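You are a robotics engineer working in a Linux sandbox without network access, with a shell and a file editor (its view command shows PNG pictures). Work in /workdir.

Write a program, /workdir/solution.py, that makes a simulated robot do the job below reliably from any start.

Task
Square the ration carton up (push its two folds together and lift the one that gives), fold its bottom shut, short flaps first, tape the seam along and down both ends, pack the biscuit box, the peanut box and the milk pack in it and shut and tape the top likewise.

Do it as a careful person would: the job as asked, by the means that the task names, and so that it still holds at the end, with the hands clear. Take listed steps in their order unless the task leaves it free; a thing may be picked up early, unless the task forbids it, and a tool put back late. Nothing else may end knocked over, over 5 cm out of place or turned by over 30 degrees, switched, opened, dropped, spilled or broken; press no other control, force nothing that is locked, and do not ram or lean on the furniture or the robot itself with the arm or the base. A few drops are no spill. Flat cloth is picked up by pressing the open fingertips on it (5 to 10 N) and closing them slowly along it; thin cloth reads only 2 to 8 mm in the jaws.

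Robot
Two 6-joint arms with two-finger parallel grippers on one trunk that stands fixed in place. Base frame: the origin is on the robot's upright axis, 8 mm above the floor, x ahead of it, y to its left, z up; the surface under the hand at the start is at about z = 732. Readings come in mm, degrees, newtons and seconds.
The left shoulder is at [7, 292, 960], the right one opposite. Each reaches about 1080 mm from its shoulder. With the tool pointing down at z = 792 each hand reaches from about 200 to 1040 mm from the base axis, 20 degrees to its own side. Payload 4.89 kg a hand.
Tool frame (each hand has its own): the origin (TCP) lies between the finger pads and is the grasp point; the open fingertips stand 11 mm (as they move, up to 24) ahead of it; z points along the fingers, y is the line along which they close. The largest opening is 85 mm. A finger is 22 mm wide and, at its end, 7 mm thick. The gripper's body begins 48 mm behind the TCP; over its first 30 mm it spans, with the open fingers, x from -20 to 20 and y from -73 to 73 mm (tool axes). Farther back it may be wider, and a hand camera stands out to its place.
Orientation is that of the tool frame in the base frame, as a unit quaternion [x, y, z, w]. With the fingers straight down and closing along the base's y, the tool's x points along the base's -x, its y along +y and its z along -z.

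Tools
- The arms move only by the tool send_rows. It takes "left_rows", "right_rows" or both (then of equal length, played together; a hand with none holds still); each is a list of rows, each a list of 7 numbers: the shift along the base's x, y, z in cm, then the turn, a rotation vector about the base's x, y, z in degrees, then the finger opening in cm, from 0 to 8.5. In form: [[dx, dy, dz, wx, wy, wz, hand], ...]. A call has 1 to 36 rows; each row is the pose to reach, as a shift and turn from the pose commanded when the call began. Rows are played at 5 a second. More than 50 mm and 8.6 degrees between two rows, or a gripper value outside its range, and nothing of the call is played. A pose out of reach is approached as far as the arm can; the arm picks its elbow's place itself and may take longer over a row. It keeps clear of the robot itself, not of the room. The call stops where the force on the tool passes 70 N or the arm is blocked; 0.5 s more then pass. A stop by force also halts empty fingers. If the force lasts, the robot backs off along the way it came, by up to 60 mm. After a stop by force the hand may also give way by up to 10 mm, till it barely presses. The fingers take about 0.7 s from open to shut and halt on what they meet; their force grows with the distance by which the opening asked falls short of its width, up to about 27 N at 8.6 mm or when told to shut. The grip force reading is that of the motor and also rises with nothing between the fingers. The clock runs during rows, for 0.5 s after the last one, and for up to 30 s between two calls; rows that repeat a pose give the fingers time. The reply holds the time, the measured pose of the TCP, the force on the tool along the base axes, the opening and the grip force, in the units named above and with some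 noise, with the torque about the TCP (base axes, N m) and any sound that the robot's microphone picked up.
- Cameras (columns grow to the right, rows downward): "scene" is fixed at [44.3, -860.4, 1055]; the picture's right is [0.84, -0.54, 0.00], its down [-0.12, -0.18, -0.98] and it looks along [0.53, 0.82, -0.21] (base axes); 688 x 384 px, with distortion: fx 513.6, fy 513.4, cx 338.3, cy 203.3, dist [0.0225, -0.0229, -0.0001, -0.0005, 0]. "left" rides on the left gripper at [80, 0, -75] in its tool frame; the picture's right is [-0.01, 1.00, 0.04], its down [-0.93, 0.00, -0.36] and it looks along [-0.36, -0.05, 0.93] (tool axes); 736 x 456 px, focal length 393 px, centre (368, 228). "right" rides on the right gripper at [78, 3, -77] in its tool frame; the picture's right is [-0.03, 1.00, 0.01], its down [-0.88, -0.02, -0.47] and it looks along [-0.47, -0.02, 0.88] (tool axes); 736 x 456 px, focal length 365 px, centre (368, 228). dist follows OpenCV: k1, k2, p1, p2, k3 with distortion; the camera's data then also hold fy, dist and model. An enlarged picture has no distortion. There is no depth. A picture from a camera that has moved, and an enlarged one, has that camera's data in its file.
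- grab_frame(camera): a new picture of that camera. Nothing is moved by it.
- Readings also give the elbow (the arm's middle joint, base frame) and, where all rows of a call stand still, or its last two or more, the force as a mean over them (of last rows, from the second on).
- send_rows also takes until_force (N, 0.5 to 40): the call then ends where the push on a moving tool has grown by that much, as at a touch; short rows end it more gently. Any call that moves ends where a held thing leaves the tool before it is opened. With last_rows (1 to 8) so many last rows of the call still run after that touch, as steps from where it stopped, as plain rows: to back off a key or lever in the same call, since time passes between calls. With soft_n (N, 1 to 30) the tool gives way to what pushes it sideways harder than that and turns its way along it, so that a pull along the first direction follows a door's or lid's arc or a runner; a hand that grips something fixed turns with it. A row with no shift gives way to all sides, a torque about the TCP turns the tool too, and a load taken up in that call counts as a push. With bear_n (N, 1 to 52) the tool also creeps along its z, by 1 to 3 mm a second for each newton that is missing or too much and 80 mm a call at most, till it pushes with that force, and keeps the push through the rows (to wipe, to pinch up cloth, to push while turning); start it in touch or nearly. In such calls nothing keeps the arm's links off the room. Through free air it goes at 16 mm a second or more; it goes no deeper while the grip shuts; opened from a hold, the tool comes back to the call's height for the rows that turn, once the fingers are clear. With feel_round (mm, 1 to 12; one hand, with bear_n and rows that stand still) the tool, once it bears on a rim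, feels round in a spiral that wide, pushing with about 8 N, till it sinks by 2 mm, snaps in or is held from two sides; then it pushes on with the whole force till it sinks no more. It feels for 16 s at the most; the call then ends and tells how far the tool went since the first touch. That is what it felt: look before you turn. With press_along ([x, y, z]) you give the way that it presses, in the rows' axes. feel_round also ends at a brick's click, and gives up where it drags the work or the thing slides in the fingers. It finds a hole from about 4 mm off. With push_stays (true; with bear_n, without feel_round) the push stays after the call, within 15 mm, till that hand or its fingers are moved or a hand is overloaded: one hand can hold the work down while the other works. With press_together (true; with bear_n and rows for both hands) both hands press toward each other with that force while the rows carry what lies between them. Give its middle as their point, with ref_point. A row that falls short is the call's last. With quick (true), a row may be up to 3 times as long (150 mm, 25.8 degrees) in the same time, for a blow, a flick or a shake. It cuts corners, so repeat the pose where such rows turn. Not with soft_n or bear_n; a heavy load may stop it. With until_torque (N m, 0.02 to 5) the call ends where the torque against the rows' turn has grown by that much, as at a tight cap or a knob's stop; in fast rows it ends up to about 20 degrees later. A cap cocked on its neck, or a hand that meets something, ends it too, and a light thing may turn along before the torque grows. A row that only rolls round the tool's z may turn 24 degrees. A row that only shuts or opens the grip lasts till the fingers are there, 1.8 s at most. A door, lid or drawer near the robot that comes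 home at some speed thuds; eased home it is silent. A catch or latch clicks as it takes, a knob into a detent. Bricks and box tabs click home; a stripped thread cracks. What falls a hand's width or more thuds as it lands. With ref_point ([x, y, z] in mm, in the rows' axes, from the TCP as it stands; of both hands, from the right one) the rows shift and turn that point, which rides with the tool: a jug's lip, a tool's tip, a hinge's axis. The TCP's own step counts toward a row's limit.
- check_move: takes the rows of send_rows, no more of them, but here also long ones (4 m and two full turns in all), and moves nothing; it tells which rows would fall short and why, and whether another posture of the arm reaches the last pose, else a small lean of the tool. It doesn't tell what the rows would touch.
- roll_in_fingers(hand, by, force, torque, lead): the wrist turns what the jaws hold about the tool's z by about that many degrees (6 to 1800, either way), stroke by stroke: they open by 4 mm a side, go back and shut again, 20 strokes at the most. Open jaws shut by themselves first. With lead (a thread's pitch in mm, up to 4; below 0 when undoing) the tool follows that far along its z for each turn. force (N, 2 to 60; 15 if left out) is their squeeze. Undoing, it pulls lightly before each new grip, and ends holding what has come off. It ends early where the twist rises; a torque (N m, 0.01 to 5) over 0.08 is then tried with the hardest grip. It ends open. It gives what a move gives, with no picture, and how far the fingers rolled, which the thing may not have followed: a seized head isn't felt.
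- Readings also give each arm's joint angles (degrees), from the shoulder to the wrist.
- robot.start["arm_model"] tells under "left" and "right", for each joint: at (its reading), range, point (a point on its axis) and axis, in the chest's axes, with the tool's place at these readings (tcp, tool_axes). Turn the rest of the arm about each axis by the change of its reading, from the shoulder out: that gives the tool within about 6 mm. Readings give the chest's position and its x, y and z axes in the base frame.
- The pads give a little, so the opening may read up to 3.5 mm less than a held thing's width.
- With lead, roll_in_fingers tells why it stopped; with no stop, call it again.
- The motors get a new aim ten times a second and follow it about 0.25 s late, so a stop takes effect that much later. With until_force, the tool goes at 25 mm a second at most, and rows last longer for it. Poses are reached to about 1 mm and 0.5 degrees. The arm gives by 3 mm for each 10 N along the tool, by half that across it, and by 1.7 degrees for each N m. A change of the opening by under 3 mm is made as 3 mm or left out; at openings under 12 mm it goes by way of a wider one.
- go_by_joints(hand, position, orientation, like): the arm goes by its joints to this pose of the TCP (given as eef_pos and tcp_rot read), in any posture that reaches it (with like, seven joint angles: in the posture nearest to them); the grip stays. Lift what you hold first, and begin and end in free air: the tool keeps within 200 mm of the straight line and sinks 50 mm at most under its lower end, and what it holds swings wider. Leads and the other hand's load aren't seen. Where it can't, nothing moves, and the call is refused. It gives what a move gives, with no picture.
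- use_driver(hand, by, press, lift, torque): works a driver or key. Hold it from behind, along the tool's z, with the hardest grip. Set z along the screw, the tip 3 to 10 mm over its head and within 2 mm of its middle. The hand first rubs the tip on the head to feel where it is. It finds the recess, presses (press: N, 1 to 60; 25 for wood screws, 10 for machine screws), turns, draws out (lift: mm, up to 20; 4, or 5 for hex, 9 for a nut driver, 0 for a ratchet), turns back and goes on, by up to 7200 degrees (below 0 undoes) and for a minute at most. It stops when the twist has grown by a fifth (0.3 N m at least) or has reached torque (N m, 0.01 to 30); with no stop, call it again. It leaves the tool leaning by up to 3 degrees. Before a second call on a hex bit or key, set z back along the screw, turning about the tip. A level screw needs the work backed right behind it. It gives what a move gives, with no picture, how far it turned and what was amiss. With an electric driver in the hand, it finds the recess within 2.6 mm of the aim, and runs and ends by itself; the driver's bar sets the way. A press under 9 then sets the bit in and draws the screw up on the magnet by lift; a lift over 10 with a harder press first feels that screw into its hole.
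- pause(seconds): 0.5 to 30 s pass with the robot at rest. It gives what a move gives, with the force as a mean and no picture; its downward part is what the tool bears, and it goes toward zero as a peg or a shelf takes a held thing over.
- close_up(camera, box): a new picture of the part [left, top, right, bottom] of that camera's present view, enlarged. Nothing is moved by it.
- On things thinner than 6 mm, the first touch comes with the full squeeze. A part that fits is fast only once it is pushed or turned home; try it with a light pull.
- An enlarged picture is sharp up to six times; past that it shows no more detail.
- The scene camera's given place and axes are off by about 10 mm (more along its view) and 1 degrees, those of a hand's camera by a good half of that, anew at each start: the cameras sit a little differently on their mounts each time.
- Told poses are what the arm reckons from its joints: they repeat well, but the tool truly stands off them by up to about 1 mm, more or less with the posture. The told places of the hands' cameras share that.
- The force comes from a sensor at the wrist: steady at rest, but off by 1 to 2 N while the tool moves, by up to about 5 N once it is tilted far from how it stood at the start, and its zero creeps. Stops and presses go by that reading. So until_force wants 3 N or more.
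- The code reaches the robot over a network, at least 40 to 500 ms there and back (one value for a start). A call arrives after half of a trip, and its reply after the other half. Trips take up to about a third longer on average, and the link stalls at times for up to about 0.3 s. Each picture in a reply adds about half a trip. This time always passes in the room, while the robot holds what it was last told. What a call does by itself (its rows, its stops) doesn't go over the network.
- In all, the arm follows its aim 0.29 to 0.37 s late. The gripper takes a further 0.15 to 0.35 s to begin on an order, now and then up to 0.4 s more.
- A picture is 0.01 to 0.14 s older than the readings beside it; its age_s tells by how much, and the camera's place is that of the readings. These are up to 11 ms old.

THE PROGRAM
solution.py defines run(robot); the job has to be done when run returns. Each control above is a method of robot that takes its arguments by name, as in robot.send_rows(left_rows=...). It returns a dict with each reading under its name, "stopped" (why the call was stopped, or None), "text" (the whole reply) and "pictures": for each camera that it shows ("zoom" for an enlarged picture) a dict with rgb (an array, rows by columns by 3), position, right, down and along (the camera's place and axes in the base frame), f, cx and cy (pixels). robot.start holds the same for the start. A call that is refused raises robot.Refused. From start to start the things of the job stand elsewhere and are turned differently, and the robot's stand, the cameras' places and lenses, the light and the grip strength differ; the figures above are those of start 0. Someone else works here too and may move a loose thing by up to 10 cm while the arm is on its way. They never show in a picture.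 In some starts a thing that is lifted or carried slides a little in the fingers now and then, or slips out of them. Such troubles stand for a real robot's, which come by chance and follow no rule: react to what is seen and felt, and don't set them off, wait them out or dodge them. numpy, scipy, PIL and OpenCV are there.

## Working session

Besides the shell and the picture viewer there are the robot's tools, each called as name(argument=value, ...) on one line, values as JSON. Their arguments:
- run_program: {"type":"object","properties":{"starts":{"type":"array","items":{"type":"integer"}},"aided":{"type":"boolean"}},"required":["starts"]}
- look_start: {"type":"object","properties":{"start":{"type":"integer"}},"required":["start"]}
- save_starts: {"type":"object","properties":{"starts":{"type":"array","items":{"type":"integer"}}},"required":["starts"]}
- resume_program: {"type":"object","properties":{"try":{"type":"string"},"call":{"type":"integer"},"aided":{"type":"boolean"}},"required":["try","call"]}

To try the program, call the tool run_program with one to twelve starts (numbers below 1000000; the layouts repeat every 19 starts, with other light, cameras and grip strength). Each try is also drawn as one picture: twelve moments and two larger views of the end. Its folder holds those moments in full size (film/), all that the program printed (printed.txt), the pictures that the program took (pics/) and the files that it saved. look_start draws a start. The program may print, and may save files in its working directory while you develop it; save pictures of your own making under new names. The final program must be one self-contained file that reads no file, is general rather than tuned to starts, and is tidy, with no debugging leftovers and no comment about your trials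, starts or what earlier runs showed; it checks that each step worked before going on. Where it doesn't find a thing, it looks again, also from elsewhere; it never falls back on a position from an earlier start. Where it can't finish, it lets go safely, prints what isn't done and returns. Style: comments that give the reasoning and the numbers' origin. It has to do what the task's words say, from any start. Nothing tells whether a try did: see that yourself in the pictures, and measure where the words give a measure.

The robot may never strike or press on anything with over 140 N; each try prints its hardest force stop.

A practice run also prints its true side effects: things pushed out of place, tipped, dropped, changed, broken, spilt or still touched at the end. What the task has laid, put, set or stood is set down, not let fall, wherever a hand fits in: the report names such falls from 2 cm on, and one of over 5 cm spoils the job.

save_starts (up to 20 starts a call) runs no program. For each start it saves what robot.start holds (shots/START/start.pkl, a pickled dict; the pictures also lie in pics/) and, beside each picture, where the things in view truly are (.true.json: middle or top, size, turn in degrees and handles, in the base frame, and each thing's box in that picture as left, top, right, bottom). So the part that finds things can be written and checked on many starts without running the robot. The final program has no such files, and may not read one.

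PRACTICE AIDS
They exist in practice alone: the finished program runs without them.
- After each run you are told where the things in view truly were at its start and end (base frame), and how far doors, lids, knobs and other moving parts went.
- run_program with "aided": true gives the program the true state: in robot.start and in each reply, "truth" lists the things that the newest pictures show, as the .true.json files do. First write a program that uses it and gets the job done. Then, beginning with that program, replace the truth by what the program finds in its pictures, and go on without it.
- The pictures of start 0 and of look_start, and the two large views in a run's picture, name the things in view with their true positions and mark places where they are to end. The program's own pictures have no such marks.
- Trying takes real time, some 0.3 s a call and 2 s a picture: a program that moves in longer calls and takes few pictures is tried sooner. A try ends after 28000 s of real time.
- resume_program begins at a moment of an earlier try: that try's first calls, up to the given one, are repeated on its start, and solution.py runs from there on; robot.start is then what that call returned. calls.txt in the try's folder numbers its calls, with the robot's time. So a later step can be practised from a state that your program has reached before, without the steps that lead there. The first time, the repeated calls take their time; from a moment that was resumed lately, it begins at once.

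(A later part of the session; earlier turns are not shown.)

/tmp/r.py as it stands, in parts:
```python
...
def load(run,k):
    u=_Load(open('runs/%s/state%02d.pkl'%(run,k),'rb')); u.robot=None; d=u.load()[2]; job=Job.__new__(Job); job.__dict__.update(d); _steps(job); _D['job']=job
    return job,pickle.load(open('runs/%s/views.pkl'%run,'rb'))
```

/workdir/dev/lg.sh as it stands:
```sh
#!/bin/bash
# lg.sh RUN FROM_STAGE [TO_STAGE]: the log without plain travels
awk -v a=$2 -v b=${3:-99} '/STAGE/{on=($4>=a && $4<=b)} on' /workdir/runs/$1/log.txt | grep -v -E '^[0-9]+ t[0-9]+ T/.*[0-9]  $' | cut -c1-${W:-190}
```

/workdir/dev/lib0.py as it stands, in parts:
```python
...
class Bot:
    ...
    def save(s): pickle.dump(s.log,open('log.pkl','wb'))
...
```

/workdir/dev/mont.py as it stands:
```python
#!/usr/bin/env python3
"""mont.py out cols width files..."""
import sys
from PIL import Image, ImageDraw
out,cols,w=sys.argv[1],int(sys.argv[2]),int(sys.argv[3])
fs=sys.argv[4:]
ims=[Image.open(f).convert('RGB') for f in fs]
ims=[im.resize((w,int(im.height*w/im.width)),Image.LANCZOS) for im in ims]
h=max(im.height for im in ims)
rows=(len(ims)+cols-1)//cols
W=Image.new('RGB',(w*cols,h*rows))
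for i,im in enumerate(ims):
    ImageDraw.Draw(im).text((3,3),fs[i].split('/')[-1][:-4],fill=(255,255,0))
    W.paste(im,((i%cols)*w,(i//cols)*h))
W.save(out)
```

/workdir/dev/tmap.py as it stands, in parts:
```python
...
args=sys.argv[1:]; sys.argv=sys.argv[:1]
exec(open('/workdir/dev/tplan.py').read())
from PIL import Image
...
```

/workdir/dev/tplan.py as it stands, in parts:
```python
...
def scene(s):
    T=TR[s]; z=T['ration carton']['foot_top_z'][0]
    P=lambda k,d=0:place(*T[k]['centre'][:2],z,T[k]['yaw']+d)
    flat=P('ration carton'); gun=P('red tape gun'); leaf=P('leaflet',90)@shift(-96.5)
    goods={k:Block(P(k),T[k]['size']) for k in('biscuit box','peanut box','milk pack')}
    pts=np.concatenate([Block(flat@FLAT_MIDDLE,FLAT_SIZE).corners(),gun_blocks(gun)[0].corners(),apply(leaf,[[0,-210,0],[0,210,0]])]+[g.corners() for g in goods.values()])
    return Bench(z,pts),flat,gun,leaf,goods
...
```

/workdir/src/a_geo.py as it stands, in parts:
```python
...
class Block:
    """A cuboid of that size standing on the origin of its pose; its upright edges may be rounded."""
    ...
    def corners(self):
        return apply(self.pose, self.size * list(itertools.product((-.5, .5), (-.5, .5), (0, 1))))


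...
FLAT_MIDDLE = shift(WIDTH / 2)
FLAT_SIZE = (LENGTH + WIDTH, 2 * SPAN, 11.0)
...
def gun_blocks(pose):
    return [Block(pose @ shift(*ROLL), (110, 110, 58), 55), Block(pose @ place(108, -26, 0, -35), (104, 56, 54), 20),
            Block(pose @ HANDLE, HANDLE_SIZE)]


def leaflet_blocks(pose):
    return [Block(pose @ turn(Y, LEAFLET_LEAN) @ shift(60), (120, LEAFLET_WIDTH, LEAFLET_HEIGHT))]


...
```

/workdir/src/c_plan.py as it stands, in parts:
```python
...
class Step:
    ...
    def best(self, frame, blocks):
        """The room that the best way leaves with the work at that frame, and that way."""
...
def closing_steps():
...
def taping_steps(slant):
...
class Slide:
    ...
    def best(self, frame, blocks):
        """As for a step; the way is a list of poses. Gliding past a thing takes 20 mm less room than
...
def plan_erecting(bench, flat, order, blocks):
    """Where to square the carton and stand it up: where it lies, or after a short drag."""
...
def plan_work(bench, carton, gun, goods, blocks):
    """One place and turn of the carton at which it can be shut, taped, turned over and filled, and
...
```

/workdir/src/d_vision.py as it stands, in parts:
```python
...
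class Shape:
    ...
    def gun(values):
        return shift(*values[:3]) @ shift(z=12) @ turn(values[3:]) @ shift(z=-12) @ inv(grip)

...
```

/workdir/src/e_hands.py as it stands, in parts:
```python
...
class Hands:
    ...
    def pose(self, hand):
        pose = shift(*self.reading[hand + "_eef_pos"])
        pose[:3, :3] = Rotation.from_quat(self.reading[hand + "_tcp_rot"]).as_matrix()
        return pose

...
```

```bash
cd /workdir && W=150 dev/lg.sh 035_start0 8 8 | grep -v " = "; python3 dev/mont.py dev/m.png 3 560 $(ls runs/035_start0/pics/*zoom*.png | tail -4) $(ls runs/035_start0/pics/*left.png | tail -2)
```

```text
128 # STAGE 8 tape the bottom
128 # way tape start (80, 0, 28, 81) 20
133 # held gun [[-1.9 -2.9  3. ]] 0.54
135 t276 tape L(2.7 0.7 18.1) R(-0.6 -0.7 -4.4) w 87.6 22.1  
136 t281 tape L(2.7 0.7 17.7) R(-1.5 -0.7 -4.7) w 87.6 22.1  
136 # roller -135.1 -0.8 128.7 sent -135.0 0.0 128.5
137 t284 lean/tape L(0.6 0.7 17.4) R(1.9 1.1 -4.7) w 87.6 22.1  
137 # roller -118.1 0.0 128.0 sent -113.8 0.0 127.2
138 t286 lean/tape L(1.0 0.4 17.4) R(2.2 0.8 -4.4) w 87.6 22.1  
138 # roller -117.4 0.2 127.8 sent -112.1 0.0 127.2
139 t288 lean/tape L(0.6 0.4 17.3) R(2.6 1.1 -4.1) w 87.6 22.1  
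139 # roller -116.9 -0.1 127.6 sent -110.7 0.0 127.2
140 t293 tape L(2.3 0.5 16.3) R(0.6 0.8 2.2) w 87.6 22.1 rip 
140 # roller -98.4 -1.4 197.3 sent -95.5 0.0 195.5
141 t295 press/tape L(2.0 0.7 16.6) R(0.4 1.2 5.4) w 87.6 22.1  
141 # roller -98.4 -1.2 197.3 sent -95.5 0.0 195.5
142 t298 press/tape L(2.6 0.6 16.3) R(-0.3 0.2 3.6) w 87.6 22.1 rip, rip 
142 # roller -21.4 -0.8 197.8 sent -20.0 0.0 195.3
143 t300 tape L(-0.2 -0.9 0.2) R(-0.4 0.1 -2.9) w 85.2 22.1  ['stopped in row 4 (left hand): the held thing left the tool']
144 t301 carry_on/tape L(-0.1 -0.9 0.0) R(-1.0 -0.3 1.9) w 85.2 22.1  
145 t303 carry_on/tape L(0.2 -0.5 -0.3) R(-0.9 -0.1 2.1) w 85.2 22.1  
147 t311 press/tape L(0.2 -1.2 0.0) R(-0.5 0.0 6.7) w 85.2 22.1 rip, rip, rip 
147 # roller 92.9 0.5 197.9 sent 95.5 0.0 195.8
150 t313 tape L(0.0 -1.1 0.3) R(-1.0 0.2 5.1) w 85.2 22.1  
150 # roller 115.1 -0.4 197.7 sent 117.5 0.0 195.9
152 t316 tape L(0.2 -1.2 -0.2) R(-1.2 -1.9 -3.7) w 85.2 22.1  
152 # roller 126.9 -0.2 177.6 sent 127.0 0.0 178.5
153 # way tape end (-40, 35) 23
155 t321 tape L(-1.5 -1.3 0.7) R(-1.5 -1.8 -4.1) w 85.2 22.1  
156 t323 tape L(-3.0 -0.4 17.9) R(-1.2 -1.8 -4.0) w 85.6 22.1  
157 t326 lean/tape L(-2.5 -0.8 17.7) R(-5.9 -2.6 -4.6) w 85.6 22.3 rip 
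157 # roller 121.7 -1.2 180.4 sent 117.0 0.0 183.3
158 t328 lean/tape L(-2.5 -0.9 17.6) R(-6.0 -2.7 -4.1) w 85.6 22.8  
158 # roller 120.8 -1.5 181.1 sent 116.2 0.0 183.3
159 t331 tape L(-2.5 -0.7 17.5) R(-5.6 -2.4 -3.0) w 85.6 22.8 rip 
159 # roller 120.5 -0.4 131.4 sent 116.2 0.0 133.3
161 t333 tape L(-1.7 -1.3 17.3) R(-8.9 -2.7 -1.3) w 85.6 23.2 snap 
161 # roller 121.0 -0.6 132.0 sent 116.2 0.0 133.3
163 t337 tape L(-2.4 -1.0 18.0) R(-1.5 -1.0 -5.3) w 85.6 22.1  
163 # roller 119.3 0.4 254.8 sent 121.0 0.0 254.5
165 t339 tape L(-0.5 -1.5 -0.2) R(-1.9 -0.7 -5.3) w 85.2 22.1  
```

View /workdir/dev/m.png

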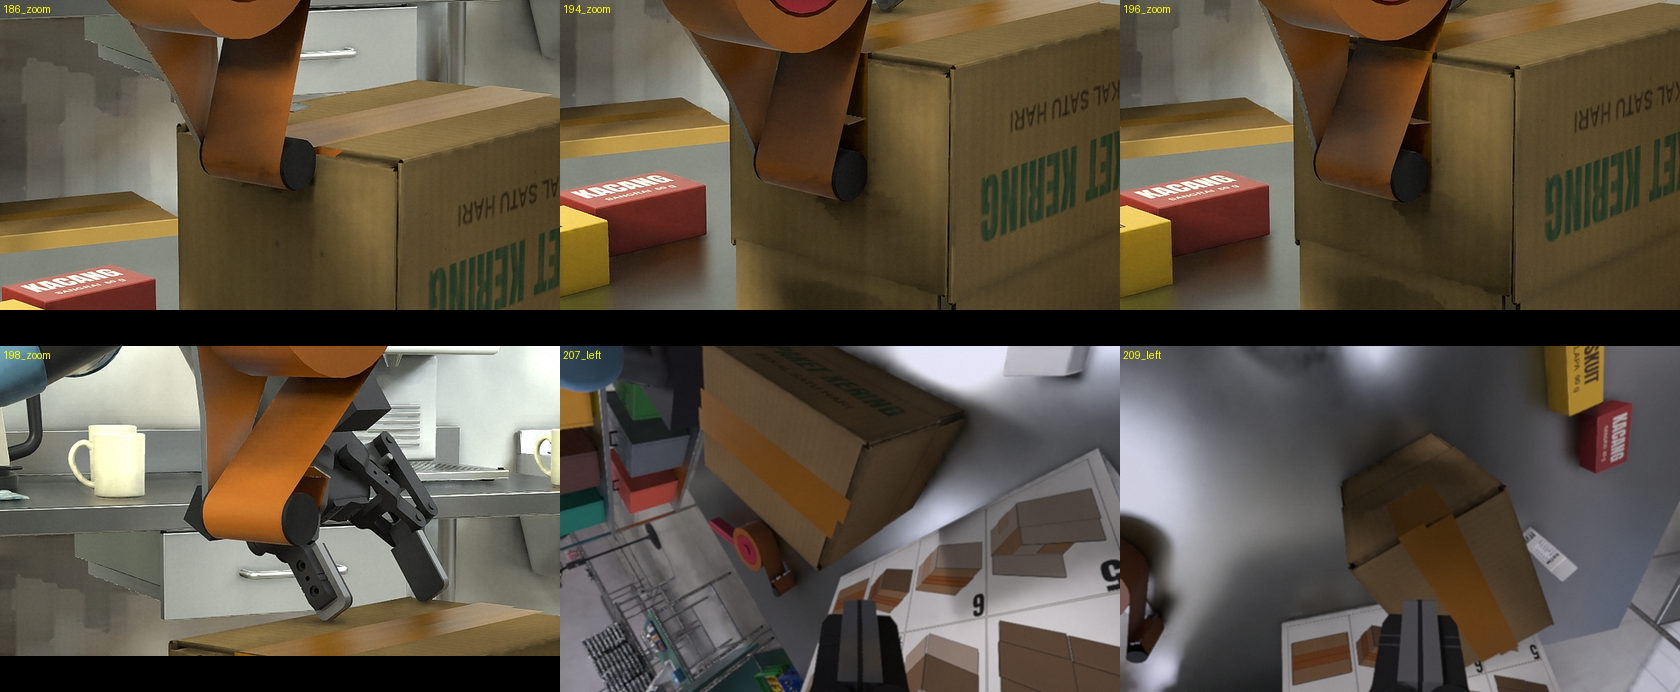

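```bash
cd /workdir && python3 - <<'EOF'
from PIL import Image
import numpy as np,glob
def crop(f,b): 
    im=np.array(Image.open(f).convert('RGB').crop(b).resize((560,560),Image.LANCZOS)); return (255*(im/255)**0.6).astype(np.uint8)
a=crop('runs/035_start0/pics/207_left.png',(300,100,500,300)); b=crop('runs/035_start0/pics/209_left.png',(300,120,500,320))
import pickle
D=pickle.load(open('runs/033_start0/views.pkl','rb'))
files=sorted(glob.glob('runs/033_start0/pics/*_[lr]*.png'))[-len(D['views']):]
fs=[f for r,f in zip(D['views'],files) if 'ends' in r['tag']]; print(fs)
c=crop(fs[0],(300,100,500,300)); 
Image.fromarray(np.hstack([a,b,c])).save('dev/m.png')
EOF
```

```text
['runs/033_start0/pics/206_left.png', 'runs/033_start0/pics/208_left.png', 'runs/033_start0/pics/389_left.png', 'runs/033_start0/pics/391_left.png']
```

View /workdir/dev/m.png

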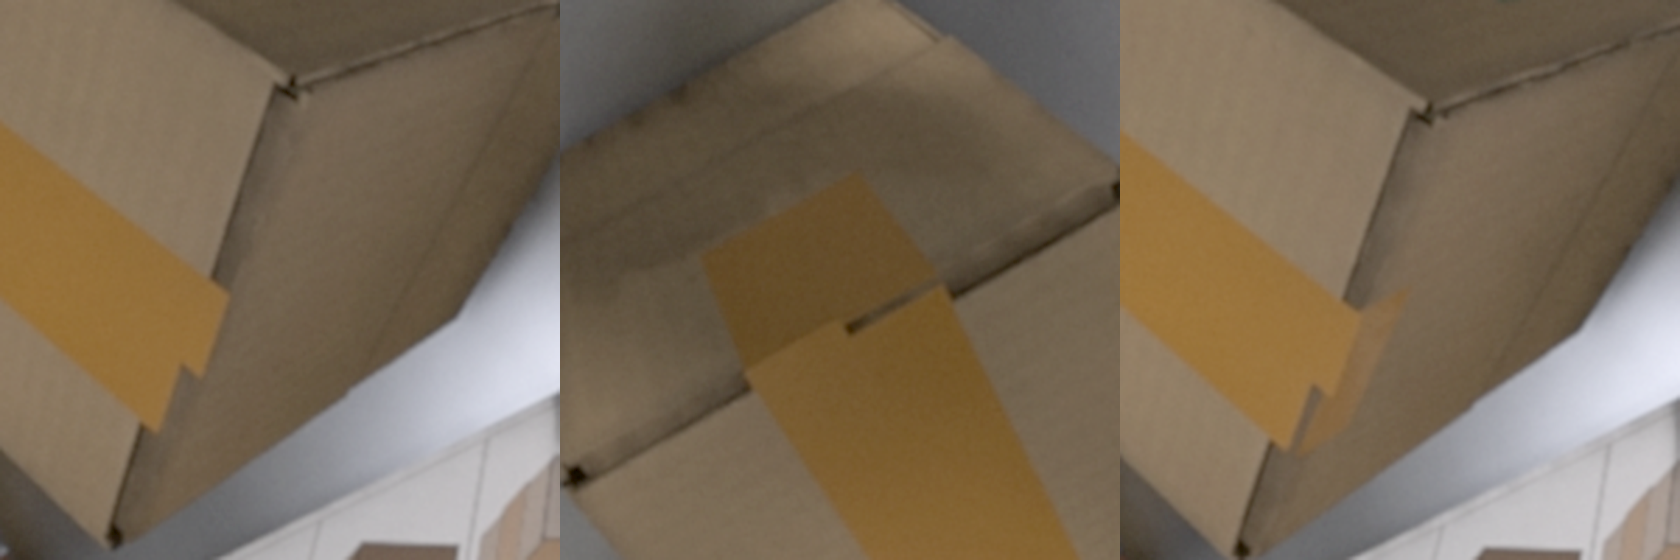

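```bash
cd /workdir
cat dev/tplan.py
```

```text
import sys,time,pickle
exec(''.join(open('/workdir/src/'+f).read() for f in('a_geo.py','b_paths.py','c_plan.py')))
TR=pickle.load(open('/workdir/dev/truths.pkl','rb'))
def scene(s):
    T=TR[s]; z=T['ration carton']['foot_top_z'][0]
    P=lambda k,d=0:place(*T[k]['centre'][:2],z,T[k]['yaw']+d)
    flat=P('ration carton'); gun=P('red tape gun'); leaf=P('leaflet',90)@shift(-96.5)
    goods={k:Block(P(k),T[k]['size']) for k in('biscuit box','peanut box','milk pack')}
    pts=np.concatenate([Block(flat@FLAT_MIDDLE,FLAT_SIZE).corners(),gun_blocks(gun)[0].corners(),apply(leaf,[[0,-210,0],[0,210,0]])]+[g.corners() for g in goods.values()])
    return Bench(z,pts),flat,gun,leaf,goods
if __name__=='__main__':
  for s in map(int,sys.argv[1:]):
    bench,flat,gun,leaf,goods=scene(s); blocks=gun_blocks(gun)+leaflet_blocks(leaf)+list(goods.values())
    f=lambda F:'(%d,%d,%d)'%(F[0,3],F[1,3],yaw_of(F))
    t=time.time(); w,A,ways=plan_erecting(bench,flat,1,blocks); print(s,f(flat),'A %.0f'%w,f(A),'%.0fs'%(time.time()-t),end=' ')
    t=time.time(); w,B,ways,sl=plan_work(bench,A,gun,np.array([g.pose[:3,3]+10*Z for g in goods.values()]),blocks); print('B %.0f'%w,f(B),sl,'%.0fs'%(time.time()-t),end=' ')
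    st={**closing_steps(),**taping_steps(sl)}; print({k:round(r) for k,v in st.items() if (r:=v.best(B,blocks)[0])<16},end=' ')
    cb=[Block(B,(2*END,2*SIDE,184)),Block(B@shift(z=135),(2*END,2*SIDE+100,30))]
    print('pick',[round(plan_packing(g.pose,g.size,e,B,cb+[b for b in blocks if b is not g])[0]) for g,e in zip(goods.values(),(1,-1,0))],flush=True)
```

```bash
cd /workdir && cat > dev/tB.py <<'EOF'
__name__='x'
exec(open('/workdir/dev/tplan.py').read())
for s in map(int,sys.argv[1:]):
    bench,flat,gun,leaf,goods=scene(s); blocks=gun_blocks(gun)+leaflet_blocks(leaf)+list(goods.values())
    wa,A,ways=plan_erecting(bench,flat,1,blocks)
    w,B,ways,sl=plan_work(bench,A,gun,np.array([g.pose[:3,3]+10*Z for g in goods.values()]),blocks)
    pickle.dump((A,B,sl,wa,w),open('/workdir/dev/B%d.pkl'%s,'wb'))
    st={**closing_steps(),**taping_steps(sl)}; print(s,'A %.0f B %.0f'%(wa,w),sl,{k:round(r) for k,v in st.items() if (r:=v.best(B,blocks)[0])<16},flush=True)
EOF
export OMP_NUM_THREADS=1; (python3 dev/tB.py 0 1 2 3 4 5 6 7 8 > /tmp/a & python3 dev/tB.py 9 11 12 13 14 15 16 17 18 > /tmp/b; wait); cat /tmp/a /tmp/b
cat > dev/tdraw.py <<'EOF'
__name__='x'
exec(open('/workdir/dev/tplan.py').read())
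from PIL import Image
ims=[]
for s in map(int,sys.argv[1:]):
    bench,flat,gun,leaf,goods=scene(s); A,B,sl,wa,w=pickle.load(open('/workdir/dev/B%d.pkl'%s,'rb'))
    im=np.full((400,520,3),255,np.uint8); px=lambda P:np.c_[200-P[:,1]*.4,470-P[:,0]*.4].astype(np.int32)
    def d(b,c,t=1): cv2.polylines(im,[cv2.convexHull(px(b.corners()))],True,c,t,cv2.LINE_AA)
    d(Block(flat@FLAT_MIDDLE,FLAT_SIZE),(200,200,200)); d(Block(A@FLAT_MIDDLE,FLAT_SIZE),(0,200,0)); d(Block(B,(217,147,1)),(150,90,0),2)
    for b in gun_blocks(gun): d(b,(255,0,255))
    d(leaflet_blocks(leaf)[0],(0,0,0))
    for b,c in zip(goods.values(),((200,200,0),(255,0,0),(0,0,255))): d(b,c,2)
    cv2.putText(im,'%d A%d B%d'%(s,wa,w),(5,20),0,.6,(0,0,0)); im[:,0]=im[0]=0; ims.append(im)
ims+=[0*im]*(-len(ims)%3)
Image.fromarray(np.vstack([np.hstack(ims[i:i+3]) for i in range(0,len(ims),3)])).save('/workdir/dev/m.png')
EOF
python3 dev/tdraw.py 1 5 6 7 8 12 14 15 17
```

```text
0 A 30 B 14 30 {'over': 14}
1 A 16 B 15 45 {'over': 15}
2 A 19 B 21 45 {}
3 A 22 B 17 30 {}
4 A 17 B 20 45 {}
5 A 30 B 4 45 {'over': 5, 'short': 4}
6 A 18 B 7 45 {'short': 9}
7 A 35 B 7 45 {'over': 7, 'long': 10}
8 A 32 B 3 45 {'over': 3, 'short': 4, 'tape start': 6}
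9 A 32 B 12 30 {'tape end': 12}
11 A 20 B 13 45 {}
12 A 24 B 6 0 {'over': 16, 'tape end': 12, 'tape start': 6}
13 A 31 B 34 45 {}
14 A 35 B 10 45 {'over': 10, 'tape end': 11}
15 A 35 B 22 45 {}
16 A 35 B 11 30 {'over': 14}
17 A 34 B 11 30 {'over': 11, 'tape start': 12}
18 A 35 B 29 45 {}
```

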